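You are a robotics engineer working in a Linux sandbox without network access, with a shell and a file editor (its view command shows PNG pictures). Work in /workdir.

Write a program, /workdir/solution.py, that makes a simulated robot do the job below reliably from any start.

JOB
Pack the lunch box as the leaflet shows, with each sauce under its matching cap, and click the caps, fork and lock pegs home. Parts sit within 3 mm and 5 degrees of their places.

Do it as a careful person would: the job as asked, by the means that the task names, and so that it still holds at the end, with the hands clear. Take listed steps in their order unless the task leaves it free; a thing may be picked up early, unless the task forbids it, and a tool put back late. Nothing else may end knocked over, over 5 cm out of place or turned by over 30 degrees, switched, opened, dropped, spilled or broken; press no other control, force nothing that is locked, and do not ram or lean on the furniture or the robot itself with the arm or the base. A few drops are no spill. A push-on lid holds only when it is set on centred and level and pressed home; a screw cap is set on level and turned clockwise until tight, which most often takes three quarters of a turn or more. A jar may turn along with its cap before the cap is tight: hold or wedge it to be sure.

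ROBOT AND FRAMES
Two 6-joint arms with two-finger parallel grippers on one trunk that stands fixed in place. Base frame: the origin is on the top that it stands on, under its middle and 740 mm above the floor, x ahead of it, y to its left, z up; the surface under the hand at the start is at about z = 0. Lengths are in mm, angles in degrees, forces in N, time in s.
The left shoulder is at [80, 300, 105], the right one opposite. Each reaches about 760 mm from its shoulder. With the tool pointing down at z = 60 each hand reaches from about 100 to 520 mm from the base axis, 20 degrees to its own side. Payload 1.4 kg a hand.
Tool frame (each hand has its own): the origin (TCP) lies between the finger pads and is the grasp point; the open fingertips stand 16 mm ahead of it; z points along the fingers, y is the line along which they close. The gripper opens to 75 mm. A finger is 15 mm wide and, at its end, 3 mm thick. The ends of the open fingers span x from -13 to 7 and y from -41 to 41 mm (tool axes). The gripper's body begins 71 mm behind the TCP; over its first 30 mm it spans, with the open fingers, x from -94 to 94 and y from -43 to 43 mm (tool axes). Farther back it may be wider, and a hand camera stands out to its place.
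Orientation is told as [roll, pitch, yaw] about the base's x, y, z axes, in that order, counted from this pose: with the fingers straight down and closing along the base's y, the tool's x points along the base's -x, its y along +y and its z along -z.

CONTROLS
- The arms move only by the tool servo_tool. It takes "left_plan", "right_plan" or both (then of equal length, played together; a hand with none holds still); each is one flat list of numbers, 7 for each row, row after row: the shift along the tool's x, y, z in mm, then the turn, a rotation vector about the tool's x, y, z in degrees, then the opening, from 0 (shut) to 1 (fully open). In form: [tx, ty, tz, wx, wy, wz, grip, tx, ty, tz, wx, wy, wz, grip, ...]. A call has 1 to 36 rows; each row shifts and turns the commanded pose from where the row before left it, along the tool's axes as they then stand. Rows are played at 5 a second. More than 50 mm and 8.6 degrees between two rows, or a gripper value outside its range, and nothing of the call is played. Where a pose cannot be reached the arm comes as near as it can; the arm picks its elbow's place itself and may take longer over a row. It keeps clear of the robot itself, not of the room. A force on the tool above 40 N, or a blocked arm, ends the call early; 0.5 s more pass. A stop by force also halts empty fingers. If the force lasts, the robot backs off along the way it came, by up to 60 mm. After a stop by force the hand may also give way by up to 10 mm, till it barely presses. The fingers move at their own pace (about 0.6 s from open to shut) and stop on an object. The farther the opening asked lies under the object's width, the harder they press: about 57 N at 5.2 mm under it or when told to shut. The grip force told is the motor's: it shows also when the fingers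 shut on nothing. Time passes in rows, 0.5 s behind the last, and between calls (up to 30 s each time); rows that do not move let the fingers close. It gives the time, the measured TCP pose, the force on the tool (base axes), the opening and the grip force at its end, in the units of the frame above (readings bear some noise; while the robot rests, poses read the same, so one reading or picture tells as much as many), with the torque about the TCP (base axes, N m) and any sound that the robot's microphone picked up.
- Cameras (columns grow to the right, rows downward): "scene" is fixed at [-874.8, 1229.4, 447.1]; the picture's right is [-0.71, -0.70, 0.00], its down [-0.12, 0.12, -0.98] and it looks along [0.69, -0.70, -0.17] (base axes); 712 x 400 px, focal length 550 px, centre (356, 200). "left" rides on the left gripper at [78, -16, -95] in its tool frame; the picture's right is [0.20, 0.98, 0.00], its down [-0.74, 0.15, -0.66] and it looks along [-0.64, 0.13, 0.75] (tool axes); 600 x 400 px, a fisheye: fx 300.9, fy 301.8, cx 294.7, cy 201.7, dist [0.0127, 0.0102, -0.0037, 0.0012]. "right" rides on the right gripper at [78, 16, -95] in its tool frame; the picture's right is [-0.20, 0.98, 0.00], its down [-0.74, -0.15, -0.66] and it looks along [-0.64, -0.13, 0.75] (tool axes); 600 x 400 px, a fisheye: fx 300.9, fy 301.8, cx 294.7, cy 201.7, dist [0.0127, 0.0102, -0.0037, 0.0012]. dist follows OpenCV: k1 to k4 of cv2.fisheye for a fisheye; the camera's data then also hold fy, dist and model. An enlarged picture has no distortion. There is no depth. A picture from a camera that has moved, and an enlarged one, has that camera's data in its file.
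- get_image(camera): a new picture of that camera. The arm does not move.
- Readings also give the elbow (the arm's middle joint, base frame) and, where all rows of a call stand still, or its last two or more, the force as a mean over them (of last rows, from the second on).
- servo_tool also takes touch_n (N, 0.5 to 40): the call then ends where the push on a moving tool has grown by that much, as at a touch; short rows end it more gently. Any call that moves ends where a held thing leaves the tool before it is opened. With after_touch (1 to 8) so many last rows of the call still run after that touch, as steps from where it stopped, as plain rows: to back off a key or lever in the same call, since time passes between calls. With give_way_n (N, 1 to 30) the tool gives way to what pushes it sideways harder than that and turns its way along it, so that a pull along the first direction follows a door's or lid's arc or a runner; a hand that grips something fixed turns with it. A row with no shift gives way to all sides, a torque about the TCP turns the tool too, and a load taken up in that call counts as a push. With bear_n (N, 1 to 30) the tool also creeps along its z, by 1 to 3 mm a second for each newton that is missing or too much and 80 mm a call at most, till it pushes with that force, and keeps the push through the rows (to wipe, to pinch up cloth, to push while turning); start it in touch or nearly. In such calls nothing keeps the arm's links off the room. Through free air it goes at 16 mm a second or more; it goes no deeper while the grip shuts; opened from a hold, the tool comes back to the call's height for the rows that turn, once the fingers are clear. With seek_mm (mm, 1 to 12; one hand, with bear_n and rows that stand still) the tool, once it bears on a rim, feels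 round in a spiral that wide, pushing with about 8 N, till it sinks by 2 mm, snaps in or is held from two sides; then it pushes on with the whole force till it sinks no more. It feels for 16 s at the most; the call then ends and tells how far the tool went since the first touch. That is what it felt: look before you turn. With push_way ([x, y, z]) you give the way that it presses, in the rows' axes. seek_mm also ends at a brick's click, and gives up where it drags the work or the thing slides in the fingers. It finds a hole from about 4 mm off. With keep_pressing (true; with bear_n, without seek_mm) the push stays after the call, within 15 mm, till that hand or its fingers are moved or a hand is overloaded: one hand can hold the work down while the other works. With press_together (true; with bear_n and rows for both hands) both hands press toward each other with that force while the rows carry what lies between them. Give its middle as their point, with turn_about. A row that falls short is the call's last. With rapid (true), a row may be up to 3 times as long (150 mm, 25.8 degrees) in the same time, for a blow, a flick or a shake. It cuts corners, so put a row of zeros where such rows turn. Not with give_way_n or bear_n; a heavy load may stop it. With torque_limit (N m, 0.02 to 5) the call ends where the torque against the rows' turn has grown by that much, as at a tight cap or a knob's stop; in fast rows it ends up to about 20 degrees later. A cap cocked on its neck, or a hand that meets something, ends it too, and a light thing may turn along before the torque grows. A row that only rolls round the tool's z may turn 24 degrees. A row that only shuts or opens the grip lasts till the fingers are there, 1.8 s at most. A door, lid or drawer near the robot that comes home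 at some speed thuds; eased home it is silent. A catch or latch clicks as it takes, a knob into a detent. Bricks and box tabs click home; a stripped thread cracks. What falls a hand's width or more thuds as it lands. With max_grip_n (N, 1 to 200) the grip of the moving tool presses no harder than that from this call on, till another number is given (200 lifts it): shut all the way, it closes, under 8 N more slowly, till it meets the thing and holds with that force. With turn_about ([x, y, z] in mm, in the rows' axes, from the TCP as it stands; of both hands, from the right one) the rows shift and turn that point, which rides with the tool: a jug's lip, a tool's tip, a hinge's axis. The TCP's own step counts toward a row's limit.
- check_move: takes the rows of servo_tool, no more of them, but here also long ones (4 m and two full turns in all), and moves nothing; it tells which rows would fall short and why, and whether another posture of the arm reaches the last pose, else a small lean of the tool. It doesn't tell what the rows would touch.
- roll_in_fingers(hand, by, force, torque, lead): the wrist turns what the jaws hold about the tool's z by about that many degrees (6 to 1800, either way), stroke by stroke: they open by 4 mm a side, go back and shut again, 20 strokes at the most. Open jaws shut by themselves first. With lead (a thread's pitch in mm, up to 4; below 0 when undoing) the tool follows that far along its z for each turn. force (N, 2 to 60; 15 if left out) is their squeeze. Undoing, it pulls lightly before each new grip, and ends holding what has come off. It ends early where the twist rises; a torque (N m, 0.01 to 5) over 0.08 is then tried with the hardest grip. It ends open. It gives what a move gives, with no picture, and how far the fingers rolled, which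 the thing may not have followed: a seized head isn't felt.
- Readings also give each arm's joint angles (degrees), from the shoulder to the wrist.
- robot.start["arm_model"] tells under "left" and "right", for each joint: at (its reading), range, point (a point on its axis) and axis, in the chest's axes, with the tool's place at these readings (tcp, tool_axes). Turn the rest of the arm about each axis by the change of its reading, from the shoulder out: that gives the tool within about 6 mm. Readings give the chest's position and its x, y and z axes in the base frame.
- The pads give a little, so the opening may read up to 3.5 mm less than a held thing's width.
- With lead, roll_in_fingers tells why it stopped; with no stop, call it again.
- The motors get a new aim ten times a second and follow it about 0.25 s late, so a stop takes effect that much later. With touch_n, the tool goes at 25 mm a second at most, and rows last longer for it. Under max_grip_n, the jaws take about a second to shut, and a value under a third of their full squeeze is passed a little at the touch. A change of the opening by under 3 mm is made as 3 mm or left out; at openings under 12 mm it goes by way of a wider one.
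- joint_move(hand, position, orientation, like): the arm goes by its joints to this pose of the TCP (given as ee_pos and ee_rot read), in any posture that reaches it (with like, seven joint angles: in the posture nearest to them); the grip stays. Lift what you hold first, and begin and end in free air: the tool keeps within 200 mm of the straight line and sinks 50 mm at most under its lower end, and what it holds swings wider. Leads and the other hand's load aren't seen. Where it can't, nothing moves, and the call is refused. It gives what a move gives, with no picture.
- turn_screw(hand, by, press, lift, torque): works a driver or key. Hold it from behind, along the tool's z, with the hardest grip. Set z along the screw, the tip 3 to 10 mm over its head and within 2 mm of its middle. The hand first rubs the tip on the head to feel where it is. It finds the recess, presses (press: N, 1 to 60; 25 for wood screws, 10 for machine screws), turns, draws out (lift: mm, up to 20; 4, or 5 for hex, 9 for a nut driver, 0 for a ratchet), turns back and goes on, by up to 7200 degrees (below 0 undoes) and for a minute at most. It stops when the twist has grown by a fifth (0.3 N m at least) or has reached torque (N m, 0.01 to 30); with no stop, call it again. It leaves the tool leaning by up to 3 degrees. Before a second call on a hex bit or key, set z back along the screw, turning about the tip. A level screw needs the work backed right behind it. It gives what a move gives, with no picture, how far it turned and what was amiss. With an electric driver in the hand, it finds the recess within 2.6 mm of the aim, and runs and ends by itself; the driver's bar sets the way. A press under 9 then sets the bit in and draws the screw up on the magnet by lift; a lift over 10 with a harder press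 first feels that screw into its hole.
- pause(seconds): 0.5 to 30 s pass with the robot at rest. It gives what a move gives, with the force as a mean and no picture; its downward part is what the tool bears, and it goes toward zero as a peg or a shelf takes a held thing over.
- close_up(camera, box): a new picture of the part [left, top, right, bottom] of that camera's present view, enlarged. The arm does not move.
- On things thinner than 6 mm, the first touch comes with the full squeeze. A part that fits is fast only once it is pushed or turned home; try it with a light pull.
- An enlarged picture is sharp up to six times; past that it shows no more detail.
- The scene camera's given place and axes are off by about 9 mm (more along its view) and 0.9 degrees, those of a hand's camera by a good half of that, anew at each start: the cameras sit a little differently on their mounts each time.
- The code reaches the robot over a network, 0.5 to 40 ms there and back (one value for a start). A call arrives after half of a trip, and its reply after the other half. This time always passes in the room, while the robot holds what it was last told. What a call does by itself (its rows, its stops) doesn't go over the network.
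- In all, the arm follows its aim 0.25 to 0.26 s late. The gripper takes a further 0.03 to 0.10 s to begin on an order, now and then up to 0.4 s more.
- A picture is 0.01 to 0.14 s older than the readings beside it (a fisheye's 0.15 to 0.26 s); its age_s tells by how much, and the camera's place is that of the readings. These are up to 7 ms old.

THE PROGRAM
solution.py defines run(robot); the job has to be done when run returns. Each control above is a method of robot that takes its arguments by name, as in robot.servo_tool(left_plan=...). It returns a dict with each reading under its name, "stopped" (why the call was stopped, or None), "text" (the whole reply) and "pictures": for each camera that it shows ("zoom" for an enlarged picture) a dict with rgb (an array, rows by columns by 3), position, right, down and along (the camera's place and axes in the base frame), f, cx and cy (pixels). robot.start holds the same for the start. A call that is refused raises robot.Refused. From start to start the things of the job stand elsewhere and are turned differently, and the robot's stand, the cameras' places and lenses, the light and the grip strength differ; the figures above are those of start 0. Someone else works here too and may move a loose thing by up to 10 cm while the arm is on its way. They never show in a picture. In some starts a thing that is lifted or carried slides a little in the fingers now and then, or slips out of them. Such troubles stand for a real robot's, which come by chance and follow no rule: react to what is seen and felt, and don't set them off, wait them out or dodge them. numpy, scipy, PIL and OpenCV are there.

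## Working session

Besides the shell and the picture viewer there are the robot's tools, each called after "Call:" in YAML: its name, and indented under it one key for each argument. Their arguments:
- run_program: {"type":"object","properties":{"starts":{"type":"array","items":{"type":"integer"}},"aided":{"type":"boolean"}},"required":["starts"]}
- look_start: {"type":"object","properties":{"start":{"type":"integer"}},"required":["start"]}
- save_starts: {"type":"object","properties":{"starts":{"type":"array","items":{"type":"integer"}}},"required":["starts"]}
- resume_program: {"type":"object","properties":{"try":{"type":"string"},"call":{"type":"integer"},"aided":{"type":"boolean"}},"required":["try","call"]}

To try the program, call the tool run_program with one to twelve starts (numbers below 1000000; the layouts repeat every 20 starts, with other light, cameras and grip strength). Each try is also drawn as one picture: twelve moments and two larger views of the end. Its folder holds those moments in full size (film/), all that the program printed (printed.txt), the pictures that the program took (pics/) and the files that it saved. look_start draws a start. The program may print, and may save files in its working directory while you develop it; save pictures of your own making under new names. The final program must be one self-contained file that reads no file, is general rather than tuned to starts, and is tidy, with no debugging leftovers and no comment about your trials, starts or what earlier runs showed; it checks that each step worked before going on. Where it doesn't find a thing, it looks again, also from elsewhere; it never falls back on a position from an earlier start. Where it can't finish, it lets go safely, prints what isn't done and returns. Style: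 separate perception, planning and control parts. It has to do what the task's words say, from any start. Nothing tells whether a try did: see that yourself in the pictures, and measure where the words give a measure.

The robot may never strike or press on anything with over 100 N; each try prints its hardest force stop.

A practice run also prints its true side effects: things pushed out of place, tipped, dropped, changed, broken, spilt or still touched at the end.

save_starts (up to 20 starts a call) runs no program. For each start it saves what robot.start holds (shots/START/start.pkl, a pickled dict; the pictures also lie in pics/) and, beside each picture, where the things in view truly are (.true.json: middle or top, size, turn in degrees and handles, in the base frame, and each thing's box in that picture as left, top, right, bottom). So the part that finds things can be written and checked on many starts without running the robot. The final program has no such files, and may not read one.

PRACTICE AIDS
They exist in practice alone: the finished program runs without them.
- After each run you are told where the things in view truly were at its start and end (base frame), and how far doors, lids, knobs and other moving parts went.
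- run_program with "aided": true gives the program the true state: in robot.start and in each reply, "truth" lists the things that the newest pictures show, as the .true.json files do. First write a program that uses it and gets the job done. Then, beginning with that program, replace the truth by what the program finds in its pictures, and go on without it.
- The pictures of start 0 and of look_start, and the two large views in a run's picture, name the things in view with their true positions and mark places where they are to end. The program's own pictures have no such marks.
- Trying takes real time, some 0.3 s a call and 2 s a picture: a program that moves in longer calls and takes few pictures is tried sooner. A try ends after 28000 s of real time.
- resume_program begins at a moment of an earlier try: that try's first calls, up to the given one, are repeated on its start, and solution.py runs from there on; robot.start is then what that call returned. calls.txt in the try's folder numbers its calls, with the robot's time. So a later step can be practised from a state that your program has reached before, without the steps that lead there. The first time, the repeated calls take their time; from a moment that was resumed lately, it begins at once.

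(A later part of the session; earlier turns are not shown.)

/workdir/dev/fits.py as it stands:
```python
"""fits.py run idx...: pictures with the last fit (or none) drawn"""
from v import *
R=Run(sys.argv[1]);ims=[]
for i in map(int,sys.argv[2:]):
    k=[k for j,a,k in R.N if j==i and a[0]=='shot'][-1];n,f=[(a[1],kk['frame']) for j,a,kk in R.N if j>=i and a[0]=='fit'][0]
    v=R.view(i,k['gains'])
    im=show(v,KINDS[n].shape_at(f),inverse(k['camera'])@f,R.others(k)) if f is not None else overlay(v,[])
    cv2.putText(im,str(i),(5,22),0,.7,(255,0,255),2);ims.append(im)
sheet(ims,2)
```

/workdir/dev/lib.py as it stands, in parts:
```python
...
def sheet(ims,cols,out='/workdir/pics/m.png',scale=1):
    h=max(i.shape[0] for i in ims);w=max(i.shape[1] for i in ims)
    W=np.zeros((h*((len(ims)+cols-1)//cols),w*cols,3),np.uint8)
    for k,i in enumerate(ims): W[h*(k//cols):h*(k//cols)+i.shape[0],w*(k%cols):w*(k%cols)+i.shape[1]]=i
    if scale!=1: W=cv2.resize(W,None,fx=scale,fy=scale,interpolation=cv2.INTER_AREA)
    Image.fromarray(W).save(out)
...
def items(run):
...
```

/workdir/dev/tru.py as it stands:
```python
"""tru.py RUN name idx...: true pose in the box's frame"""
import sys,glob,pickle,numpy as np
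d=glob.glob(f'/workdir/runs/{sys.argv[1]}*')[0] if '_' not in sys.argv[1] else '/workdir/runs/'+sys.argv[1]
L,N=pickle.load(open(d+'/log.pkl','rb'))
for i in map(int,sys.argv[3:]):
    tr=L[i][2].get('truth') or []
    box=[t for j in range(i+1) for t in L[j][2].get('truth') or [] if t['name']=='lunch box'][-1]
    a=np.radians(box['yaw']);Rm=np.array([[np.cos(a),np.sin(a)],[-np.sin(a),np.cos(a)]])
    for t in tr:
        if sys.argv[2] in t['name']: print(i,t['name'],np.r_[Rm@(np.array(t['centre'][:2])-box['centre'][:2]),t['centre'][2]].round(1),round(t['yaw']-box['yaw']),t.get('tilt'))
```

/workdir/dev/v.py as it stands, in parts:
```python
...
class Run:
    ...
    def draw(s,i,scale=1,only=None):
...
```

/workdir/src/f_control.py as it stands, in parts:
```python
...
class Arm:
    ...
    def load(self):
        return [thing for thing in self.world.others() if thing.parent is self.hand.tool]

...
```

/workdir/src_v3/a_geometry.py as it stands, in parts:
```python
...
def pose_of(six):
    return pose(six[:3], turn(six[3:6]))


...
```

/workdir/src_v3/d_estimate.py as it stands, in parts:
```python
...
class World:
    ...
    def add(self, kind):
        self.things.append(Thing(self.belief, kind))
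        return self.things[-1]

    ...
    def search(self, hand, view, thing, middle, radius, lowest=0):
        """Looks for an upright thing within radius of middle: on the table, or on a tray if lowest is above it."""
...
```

```bash
cd /workdir && grep -v "locate\|see@" runs/034_start7/trace.txt | cut -c1-140 | sed -n 38,72p; python3 dev/tru.py 034_start7 "ice" 94 116; python3 dev/tru.py 034_start7 "short" 404 436 471; python3 dev/v.py 034_start7 94 404 436 471 c=2
```

```text
  down@489 [0.2 0.2 58.2 0.6 0.1 0.1] F [1.0, -2.0, 8.2] 
TROUBLE@490 the short divider does not go in
  down@501 [-0.0 0.9 57.6 0.9 0.2 0.1] F [0.5, -2.1, 8.7] 
TROUBLE@502 the short divider does not go in
  down@514 [-0.8 3.6 58.0 0.8 0.1 0.2] F [0.2, -2.9, 6.1] 
TROUBLE@515 the short divider does not go in
  down@527 [-0.1 1.8 53.0 0.5 0.2 -0.1] F [0.2, -1.0, 2.1] 
TROUBLE@528 the short divider does not go in
  down@547 [0.8 -0.7 0.8 -0.1 -0.1 0.4] F [-0.5, 1.0, 6.2] 
  set@552 short divider True 0.77/62 [0.3 -0.2 0.7] 
[4@552] ketchup pot@563 left 0.87/116 yaw 60 lean -5 roll -0 w 34.9 F 14.5
  down@585 [0.6 -0.1 -0.6 0.4 0.2 -0.1] F [-0.6, -0.1, 3.2] 
  set@590 ketchup pot True 0.92/107 [1.2 -0.8 1.2] 
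[5@590] mustard pot@603 left 0.92/45 yaw 45 lean 14 roll -1 w 35.0 F 14.7
  down@625 [0.4 -0.7 0.7 0.2 0.1 0.1] F [-0.7, -0.6, 2.7] 
  set@630 mustard pot True 0.91/102 [0.6 0.3 0.5] 
[6@630] TROUBLE@633 the mayo pot is not where it was
TROUBLE@642 the left arm fell short
found mayo pot@652 [235 481 21] 179 true [241 473 27] 0
mayo pot@662 left 0.80/113 yaw 169 lean -46 roll 3 w 35.6 F 14.7 -> [365 111 18] tilt 90 yaw -60 lean 45 roll 0
found mayo pot@680 [374 96 18] 89 true [379 88 18] 90
mayo pot@689 left 0.74/121 yaw -53 lean 45 roll -1 w 35.0 F 14.9 -> [176 182 0] tilt 0 yaw 180 lean -45 roll 0
TROUBLE@692 the left arm fell short
[6@695] TROUBLE@696 the left arm fell short
[6@699] TROUBLE@700 the left arm fell short
[6@703] TROUBLE@704 the left arm fell short
[6@707] TROUBLE@708 the left arm fell short
[6@711] TROUBLE@712 the left arm fell short
[6@715] TROUBLE@716 the left arm fell short
[6@719] TROUBLE@720 the left arm fell short
[6@723] TROUBLE@724 the left arm fell short
[6@727] TROUBLE@728 the left arm fell short
[6@731] TROUBLE@732 the left arm fell short
[6@735] TROUBLE@736 the left arm fell short
[6@739] TROUBLE@740 the left arm fell short
94 ice pack [-0. 41. 12.] -180 0
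116 ice pack [ 0.6 41.1 12. ] 180 0
404 short divider [ 52.9 -33.9  30. ] 89 0
436 short divider [ 53.4 -33.9  30. ] 90 0
471 short divider [ 53.4 -32.9  30. ] 90 0
```

View /workdir/pics/m.png

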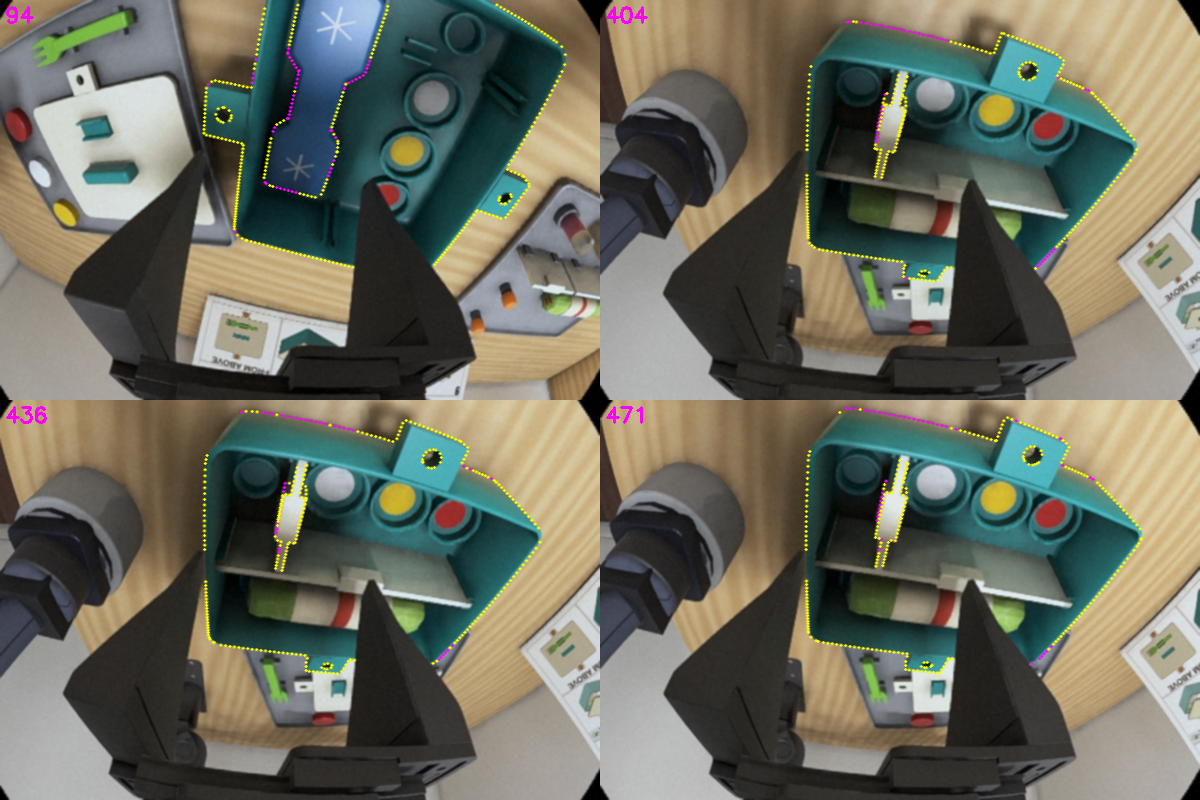

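```bash
cd /workdir && cat > dev/c4.py <<'E'
from v import *
R=Run('034_start7')
for i in (642,692,696,745,746,747,748,749,750):
    n,k,r=R.L[i]
    if n=='servo_tool': print(i,[l[60:] for l in r['text'].split('\n') if 'reach' in l],r['left_ee_pos'],r['left_ee_rot'],r['left_joint angles'])
for i in (94,404,436,471,633):
    print(i,[(n[:5],round(k['support'],2),round(k['length']),round(k['surprise']),round(float(np.sqrt(k['prior'][0,0])),1),k['change'][:3].round(1).tolist()) for n,k in R.S[i] if 'box' not in n][:4])
E
OMP_NUM_THREADS=1 python3 dev/c4.py; grep -n "locate@6[3-5]" runs/034_start7/trace.txt; python3 dev/fits.py 034_start7 648 650 652 && cp pics/m.png pics/m1.png;  python3 dev/v.py 034_start7 633 && python3 -c "
from PIL import Image
a=Image.open('/workdir/pics/m1.png');a.paste(Image.open('/workdir/pics/m.png'),(600,400));a.save('/workdir/pics/m.png')"
```

```text
642 ["w 23 (row 23: the arm would meet the robot's body; short by 3.0 mm and 2.0 degrees)"] [119.3, 387.6, 125.0] [7.4, -1.0, 125.5] [-68.4, -27.1, 0.0, 125.4, 87.4, 94.9, 57.4]
692 ["w 30 (row 30: the arm would meet the robot's body; short by 9.0 mm and 0.0 degrees)"] [167.4, 172.6, 88.9] [0.5, 44.9, 179.9] [108.1, -21.4, 0.0, 149.6, 68.4, 132.4, -65.7]
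696 ["w 8 (row 8: the arm would meet the robot's body; short by 7.0 mm and 0.0 degrees)"] [172.9, 172.8, 89.2] [0.2, 44.8, 179.0] [106.0, -23.3, 0.0, 150.3, 67.2, 133.0, -69.4]
745 [] [172.9, 169.2, 89.3] [-0.4, 45.0, 178.8] [105.6, -21.9, 0.0, 149.7, 66.7, 133.1, -69.8]
746 [] [173.0, 172.4, 114.0] [-0.1, 45.1, 179.0] [105.9, -25.3, 0.0, 145.6, 74.3, 133.1, -69.3]
747 [] [174.2, 177.0, 122.3] [-0.4, 45.1, 178.7] [106.0, -27.1, 0.0, 144.6, 77.3, 133.1, -69.2]
748 ["w 6 (row 6: the arm would meet the robot's body; short by 4.0 mm and 0.0 degrees)"] [172.2, 172.0, 89.0] [0.1, 45.1, 179.1] [106.2, -22.5, 0.0, 150.2, 67.1, 133.1, -68.9]
749 [] [232.7, 255.4, 127.1] [12.2, 13.4, -69.1] [38.2, -11.1, 0.0, 118.4, 77.9, 107.3, -31.6]
750 [] [271.1, 313.3, 151.2] [-0.1, 0.5, -1.2] [-2.8, -3.0, 0.0, 101.6, 81.9, 90.0, -4.0]
94 [('ice p', np.float64(0.6), 198, 9, 1.0, [-0.8, 0.0, 2.0]), ('ice p', np.float64(0.67), 218, 5, 4.1, [-2.4, 0.4, 8.4])]
404 [('short', np.float64(0.75), 80, 1, 1.0, [0.6, 0.0, -0.4]), ('short', np.float64(0.92), 72, 4, 4.1, [5.7, -0.1, -4.7])]
436 [('short', np.float64(0.8), 82, 1, 1.0, [0.3, 0.1, -0.7]), ('short', np.float64(0.92), 86, 3, 4.1, [4.3, 1.9, -4.5])]
471 [('short', np.float64(0.77), 82, 2, 1.0, [1.2, 0.1, -0.4]), ('short', np.float64(0.99), 74, 5, 4.1, [6.5, -1.0, -5.6])]
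633 [('mayo ', np.float64(0.0), 0, 0, 0.7, [0.1, -0.0, -0.0]), ('mayo ', np.float64(0.17), 27, 14, 6.0, [-21.3, 6.6, 0.2]), ('mayo ', np.float64(0.16), 14, 3, 3.2, [2.2, -1.3, 0.2]), ('mayo ', np.float64(0.41), 22, 2, 3.5, [4.3, 0.3, -0.1])]
96:[6@636]   locate@638 1 m 3 n 1 [82 367 28] 121
98:  locate@646 3 m -446 n 1 [85 385 24] 118
99:  locate@648 1 m 22 n 1 [214 475 32] 47
100:  locate@652 3 m 123 n 2 [235 481 21] 179
```

View /workdir/pics/m.png

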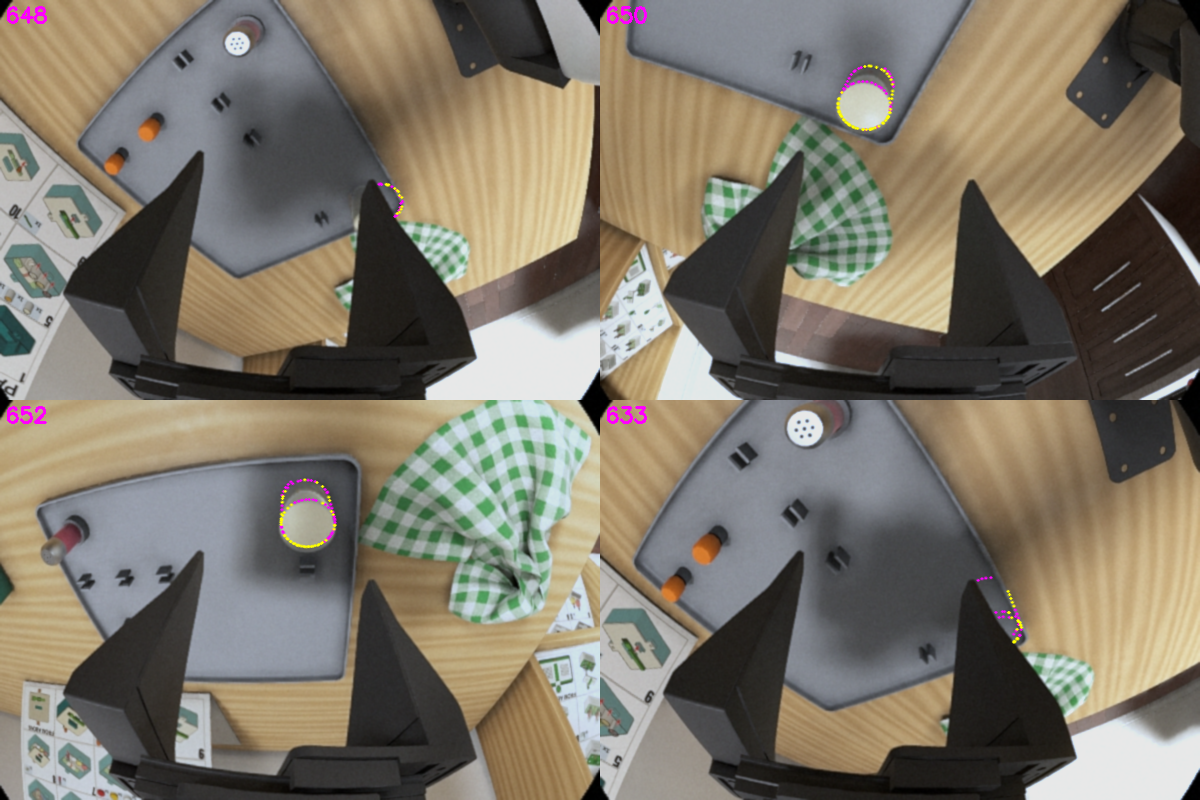

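```bash
cd /workdir && cat > dev/c4.py <<'E'
from v import *
R=Run('034_start7');ids=[]
for i in sorted(R.S):
    for n,k in R.S[i]:
        if 'mayo' in n and i<640:
            print(i,round(k['support'],2),round(k['length']),round(k['surprise']),k['found'],(k['camera']@k['frame']@pose_of(k['change']))[:3,3].round());ids.append(i)
ids=sorted(set(ids))[:4]
sheet([R.draw(i,1.3,'mayo') for i in ids[:2]],2)
E
OMP_NUM_THREADS=1 python3 dev/c4.py
```

```text
38 0.83 126 5 False [234. 476.   4.]
38 0.31 44 1 False [447. 287.   4.]
38 0.98 39 9 False [234. 335.   4.]
38 0.28 42 1 False [387. 252.   4.]
38 0.33 53 1 False [239. 254.   4.]
40 1.0 19 21 True [237. 340.   4.]
633 0.0 0 0 True [236. 341.   4.]
633 0.17 27 14 True [215. 347.   4.]
633 0.16 14 3 False [251. 259.   4.]
633 0.41 22 2 False [215. 446.   4.]
633 0.22 10 4 False [227. 265.   4.]
633 0.22 25 2 False [257. 259.   4.]
633 0.19 13 5 False [245. 259.   4.]
638 0.3 46 5 False [398. 254.   4.]
638 0.19 29 3 False [398. 306.   4.]
638 0.32 50 19 False [399. 254.   3.]
638 0.3 26 4 False [199. 529.  -1.]
638 0.31 20 2 False [212. 509.   4.]
```

View /workdir/pics/m.png

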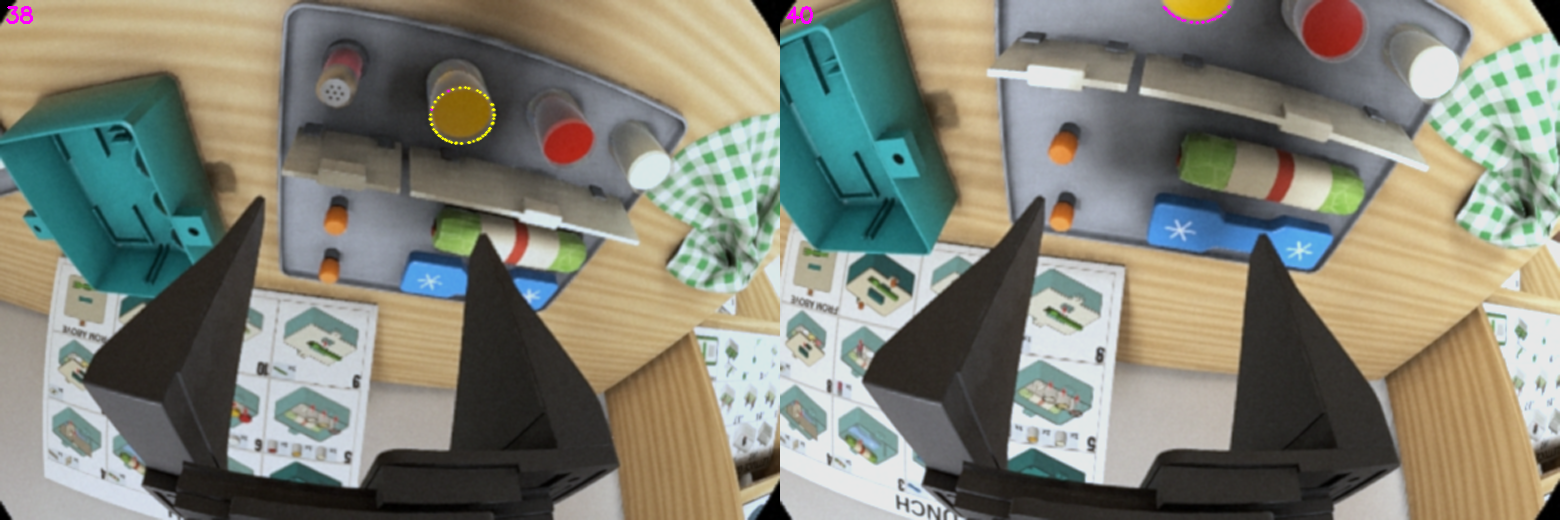

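```bash
cd /workdir && grep -A14 "^\[5@2" runs/034_start6/trace.txt | grep -v "locate\|see@" | cut -c1-150 | head -8;  grep "mayo" runs/034_start6/trace.txt | cut -c1-150; grep -B1 -A17 "^\[2@13" runs/034_start8/trace.txt | cut -c1-130 | head -24; grep -A9 "^\[12@" runs/034_start8/trace.txt | cut -c1-130 | head -14; python3 dev/tru.py 034_start8 "long d" $(grep -A17 "^\[2@13" runs/034_start8/trace.txt | grep -o "see@[0-9]*" | cut -c5-)
```

```text
[5@230] mustard pot@240 left 0.92/112 yaw 60 lean 13 roll 0 w 35.1 F 15.7
TROUBLE@242 stopped in row 22 (left hand): the held thing left the tool; the commanded pose is now the measured one
found mustard pot@251 [265 279 26] 1 true [263 278 26] 0
mustard pot@260 left 0.94/109 yaw 31 lean 12 roll 0 w 34.9 F 16.6
  down@288 [-0.0 -0.1 0.4 -0.2 0.0 0.1] F [0.0, -1.3, 2.4] 
  set@293 mustard pot True 0.96/123 [4.7 -2.8 3.8] 
[5@293] mustard pot@304 left 0.96/114 yaw -46 lean 7 roll 0 w 35.1 F 16.6
  down@319 [0.6 -0.6 -0.2 0.0 0.0 -0.1] F [0.4, -0.2, 3.3] 
[6@364] mayo pot@375 left 0.81/131 yaw 15 lean 0 roll -0 w 34.9 F 15.9
  set@408 mayo pot True 0.91/141 [5.8 -7.5 2.3] 
[6@408] mayo pot@419 right 0.84/74 yaw 46 lean 21 roll 0 w 34.9 F 16.3 -> [150 -78 0] tilt 0 yaw 15 lean 20 roll 0
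found mayo pot@434 [151 -76 21] 1 true [150 -78 22] 0
mayo pot@445 left 0.72/111 yaw -84 lean 12 roll 0 w 35.1 F 15.9
  set@472 mayo pot True 0.77/97 [1.0 0.1 2.0] 
  set@132 wrap True 0.83/366 [0.7 0.8 0.3] 
[2@132] long divider@141 left 0.93/345 yaw 91 lean 12 roll 0 w 11.2 F 26.7
  see@145 0.95/166 0.98/499 0.98/499 chg [0.4 0.4 0.0 0.1 0.4 -0.0] off [0.9 1.5 76.1 0.0 -0.5 -0.0]
  see@150 0.90/154 0.99/487 0.99/487 chg [0.5 0.1 -0.2 0.0 0.0 0.0] off [0.1 0.5 66.4 -0.1 0.0 -0.1]
  down@152 [-0.9 1.3 53.9 0.6 0.3 0.1] F [0.9, -0.2, 2.9] 
  see@153 1.00/157 0.98/495 0.98/495 chg [-3.2 0.1 -0.4 -0.1 5.4 -0.1] off [1.9 1.0 53.6 0.8 -5.1 0.0]
TROUBLE@153 the long divider does not go in
[2@156]   see@158 0.98/157 0.99/504 0.99/504 chg [0.3 0.0 -0.2 -0.1 -0.2 -0.0] off [1.0 -0.6 76.1 0.3 -0.3 -0.1]
  see@162 0.98/157 0.99/504 0.99/504 chg [0.3 0.0 -0.1 -0.0 -0.1 -0.0] off [-0.7 0.6 66.6 -0.0 0.2 -0.1]
  see@168 0.96/156 0.99/493 0.99/493 chg [0.2 -0.0 -0.0 -0.0 -0.1 -0.0] off [-0.2 0.7 66.5 0.1 0.2 -0.1]
  down@170 [-0.9 1.2 53.8 0.4 0.4 0.0] F [0.7, -0.2, 3.6] 
  see@171 0.93/152 0.97/479 0.97/479 chg [-3.3 0.1 -0.2 -0.1 4.7 -0.0] off [2.1 0.9 53.9 0.5 -4.3 0.1]
TROUBLE@171 the long divider does not go in
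[2@174]   see@176 0.90/148 0.99/500 0.99/500 chg [-1.8 -0.3 1.3 0.0 -0.2 -0.0] off [1.7 -1.0 79.4 -0.1 0.1 -0.1]
  see@181 0.91/148 0.98/479 0.98/479 chg [0.1 -0.0 -0.1 -0.0 -0.1 -0.0] off [-0.4 1.2 67.2 0.1 0.0 0.1]
  see@184 0.93/150 0.97/475 0.97/475 chg [0.2 0.0 -0.1 -0.0 -0.1 0.0] off [0.1 0.3 65.5 -0.0 0.0 0.1]
  down@185 [-0.5 0.6 61.7 0.5 0.3 0.0] F [0.6, -1.2, 2.7] 
  see@186 0.90/145 0.99/480 0.99/480 chg [-0.8 -0.1 0.4 0.0 -0.4 -0.1] off [0.1 0.7 62.3 0.4 0.7 0.0]
TROUBLE@186 the long divider does not go in
[12@514] fork@522 right 0.97/325 yaw 86 lean 0 roll 0 w 11.2 F 26.7
  see@526 0.97/239 0.93/525 0.93/525 chg [0.2 -0.0 -0.0 0.2 0.1 -0.1] off [-1.9 0.6 31.0 -0.0 0.4 0.3]
  see@532 0.98/237 0.88/497 0.88/497 chg [0.6 -0.2 2.3 -0.4 -1.3 -0.0] off [1.0 0.6 8.5 0.0 -1.4 0.0]
  see@538 0.97/236 0.92/510 0.92/510 chg [0.1 -0.0 0.1 -0.3 -0.0 0.0] off [0.9 0.6 6.7 0.3 -0.0 -0.2]
  see@542 0.97/235 0.92/516 0.92/516 chg [0.1 -0.0 0.1 -0.3 -0.1 0.0] off [-0.5 -0.2 8.2 -0.0 0.0 -0.1]
  down@544 [-1.1 -2.7 5.7 -1.2 0.4 0.0] F [1.3, 0.3, 3.8] 
  see@545 0.98/236 0.89/495 0.89/495 chg [0.1 -0.0 0.3 -0.4 -0.2 -0.0] off [-1.2 -2.8 6.1 -1.5 0.1 -0.1]
TROUBLE@545 the fork does not go in
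[12@548]   see@550 0.99/238 0.91/531 0.91/531 chg [0.0 -0.0 -0.0 -0.4 -0.0 0.0] off [-1.3 -0.7 32.4 -0.7 0.1 -0.0]
  see@556 0.97/233 0.91/501 0.91/501 chg [0.0 0.0 -0.0 -0.0 0.1 0.0] off [0.2 0.8 6.3 0.2 -0.1 -0.0]
  down@557 [0.8 -0.7 2.7 -0.2 -0.3 -0.0] F [1.5, 2.1, 2.5] 
  set@562 fork True 0.95/307 [0.8 2.0 1.3] 
  press@570 8 z 101.6 F [1.0, -0.5, 6.6] 
  press@571 14 z 100.5 F [0.1, 1.5, 15.2] 
145 long divider [  3.3   7.1 106. ] 0 1
150 long divider [ 2.6  5.9 97. ] 0 0
153 long divider [ 2.3  6.8 85. ] 0 5
158 long divider [  3.8   5.2 107. ] 0 0
162 long divider [ 2.3  6.8 98. ] 0 0
168 long divider [ 3.3  7.1 98. ] 0 0
171 long divider [ 4.5  6.4 86. ] 0 4
176 long divider [  6.    4.7 109. ] 0 0
181 long divider [ 4.2  7.3 97. ] 0 0
184 long divider [ 4.5  6.4 96. ] 0 0
186 long divider [ 3.5  6.1 92. ] 0 0
```

```bash
cd /workdir && cat > dev/bias.py <<'E'
"""bias.py runs: true minus believed place of the held part over the box (tool-x, tool-y, z), last look of the first attempt"""
import sys,glob,pickle,re,numpy as np
SEAT={2:('long div',(0,5,30)),3:('short div',(53,-34.5,30)),11:('lid',(0,0,76)),12:('fork',(7.7,-42,81))}
for a in sys.argv[1:]:
  for d in sorted(glob.glob(f'/workdir/runs/{a}*')):
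    L,N=pickle.load(open(d+'/log.pkl','rb'));step=None;seen={};done=set()
    for line in open(d+'/trace.txt'):
        for m in re.finditer(r'\[(\d+)@',line): step=int(m[1])
        m=re.search(r'see@(\d+).*off \[(.*?)\]',line)
        if m and step not in done: seen.setdefault(step,[]).append((int(m[1]),np.array(m[2].split(),float)))
        if 'down@' in line: done.add(step)
    out=[]
    for k,(name,seat) in SEAT.items():
        es=[]
        for i,off in seen.get(k,[])[1:] or seen.get(k,[]):
            tr=L[i][2].get('truth') or []
            box=[t for t in tr if t['name']=='lunch box'];t=[t for t in tr if name in t['name']]
            if not box or not t: continue
            box=box[0];t=t[0];y=np.radians(box['yaw']);Rm=np.array([[np.cos(y),np.sin(y)],[-np.sin(y),np.cos(y)]])
            e=np.r_[Rm@(np.array(t['centre'][:2])-box['centre'][:2]),t['centre'][2]]-seat-off[:3]
            tool=[kk['pose'] for j,aa,kk in N if aa[0]=='send' and j<i][-1];x=tool[:2,0]/np.linalg.norm(tool[:2,0]);w=Rm.T@e[:2]
            es.append((w@x,w@tool[:2,1],e[2]))
        if es: out.append(f"{name[:5]} {np.mean(es,0).round(1)}")
    print(d.split('/')[-1],' '.join(out))
E
python3 dev/bias.py 022 023 026 034 2>&1 | tail -12
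```

```text
Traceback (most recent call last):
  File "/workdir/dev/bias.py", line 7, in <module>
    for line in open(d+'/trace.txt'):
                ~~~~^^^^^^^^^^^^^^^^
FileNotFoundError: [Errno 2] No such file or directory: '/workdir/runs/022_start1/trace.txt'
```

```bash
cd /workdir && ls runs/*/trace.txt | head; python3 dev/bias.py 023 026 034 2>&1 | tail -12
```

```text
runs/026_start4/trace.txt
runs/027_start4/trace.txt
runs/028_start4/trace.txt
runs/029_start4/trace.txt
runs/030_start4/trace.txt
runs/031_start4/trace.txt
runs/032_start4/trace.txt
runs/033_start4/trace.txt
runs/034_start6/trace.txt
runs/034_start7/trace.txt
Traceback (most recent call last):
  File "/workdir/dev/bias.py", line 7, in <module>
    for line in open(d+'/trace.txt'):
                ~~~~^^^^^^^^^^^^^^^^
FileNotFoundError: [Errno 2] No such file or directory: '/workdir/runs/023_start2/trace.txt'
```

```bash
cd /workdir && python3 dev/bias.py 026 034 2>&1 | tail -12; python3 dev/v.py 034_start8 137 150 c=2 2>&1 | tail -1 ; grep -n "" runs/034_start8/calls.txt | sed -n 133,141p
```

```text
026_start4 long  [ 1.4  0.1 -0.5] short [ 1.3 -0.2 -0.4] lid [-0.   0.8 -0.7] fork [-0.   0.5  0.9]
034_start6 long  [0.2 0.6 0.2] short [-0.1  0.6 -0.5] lid [-0.6 -0.1 -1. ] fork [-0.9  0.1 -0.6]
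034_start7 long  [ 1.   0.1 -0.6] short [-0.1  0.8 -0.7]
034_start8 long  [ 2.5 -0.4  0.6] short [ 0.7 -0.1  0. ] lid [ 0.3  1.1 -1.2] fork [-1.  -0.8 -1.5]
133:133 261.4 s servo_tool
134:134 262.9 s servo_tool
135:135 262.9 s get_image
136:136 265.2 s servo_tool
137:137 265.2 s get_image
138:138 266.2 s servo_tool
139:139 267.6 s servo_tool
140:140 268.7 s servo_tool
141:141 270.2 s servo_tool
```

```bash
cd /workdir && cat > dev/c5.py <<'E'
from v import *
R=Run('034_start8')
for i in (135,137,145,150):
    print(i,[(n[:4],round(float(k['support']),2),np.sqrt(np.diag(k['prior']))[[0,2,4]].round(1).tolist(),np.sqrt(np.diag(k['spread']))[[0,2,4]].round(1).tolist(),k['change'][[0,2,4]].round(1).tolist()) for n,k in R.S[i]][::2])
sheet([R.draw(i,2,'long')[:760,250:950] for i in (137,150)],2)
E
OMP_NUM_THREADS=1 python3 dev/c5.py
```

```text
135 [('long', 0.93, [0.8, 0.6, 0.2], [0.5, 0.5, 0.2], [0.1, 0.1, 0.1])]
137 [('long', 0.93, [0.5, 0.5, 0.2], [0.5, 0.4, 0.2], [-0.1, -0.2, -0.0])]
145 [('long', 0.95, [1.4, 1.1, 1.3], [0.9, 0.6, 0.7], [0.4, 0.0, 0.4]), ('lunc', 0.98, [0.8, 0.6, 0.2], [0.1, 0.2, 0.1], [-0.4, -0.5, 0.1])]
150 [('long', 0.9, [0.9, 0.6, 0.7], [0.8, 0.6, 0.6], [0.5, -0.2, 0.0]), ('lunc', 0.99, [0.3, 0.3, 0.1], [0.1, 0.1, 0.1], [-0.1, -0.2, 0.1])]
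```

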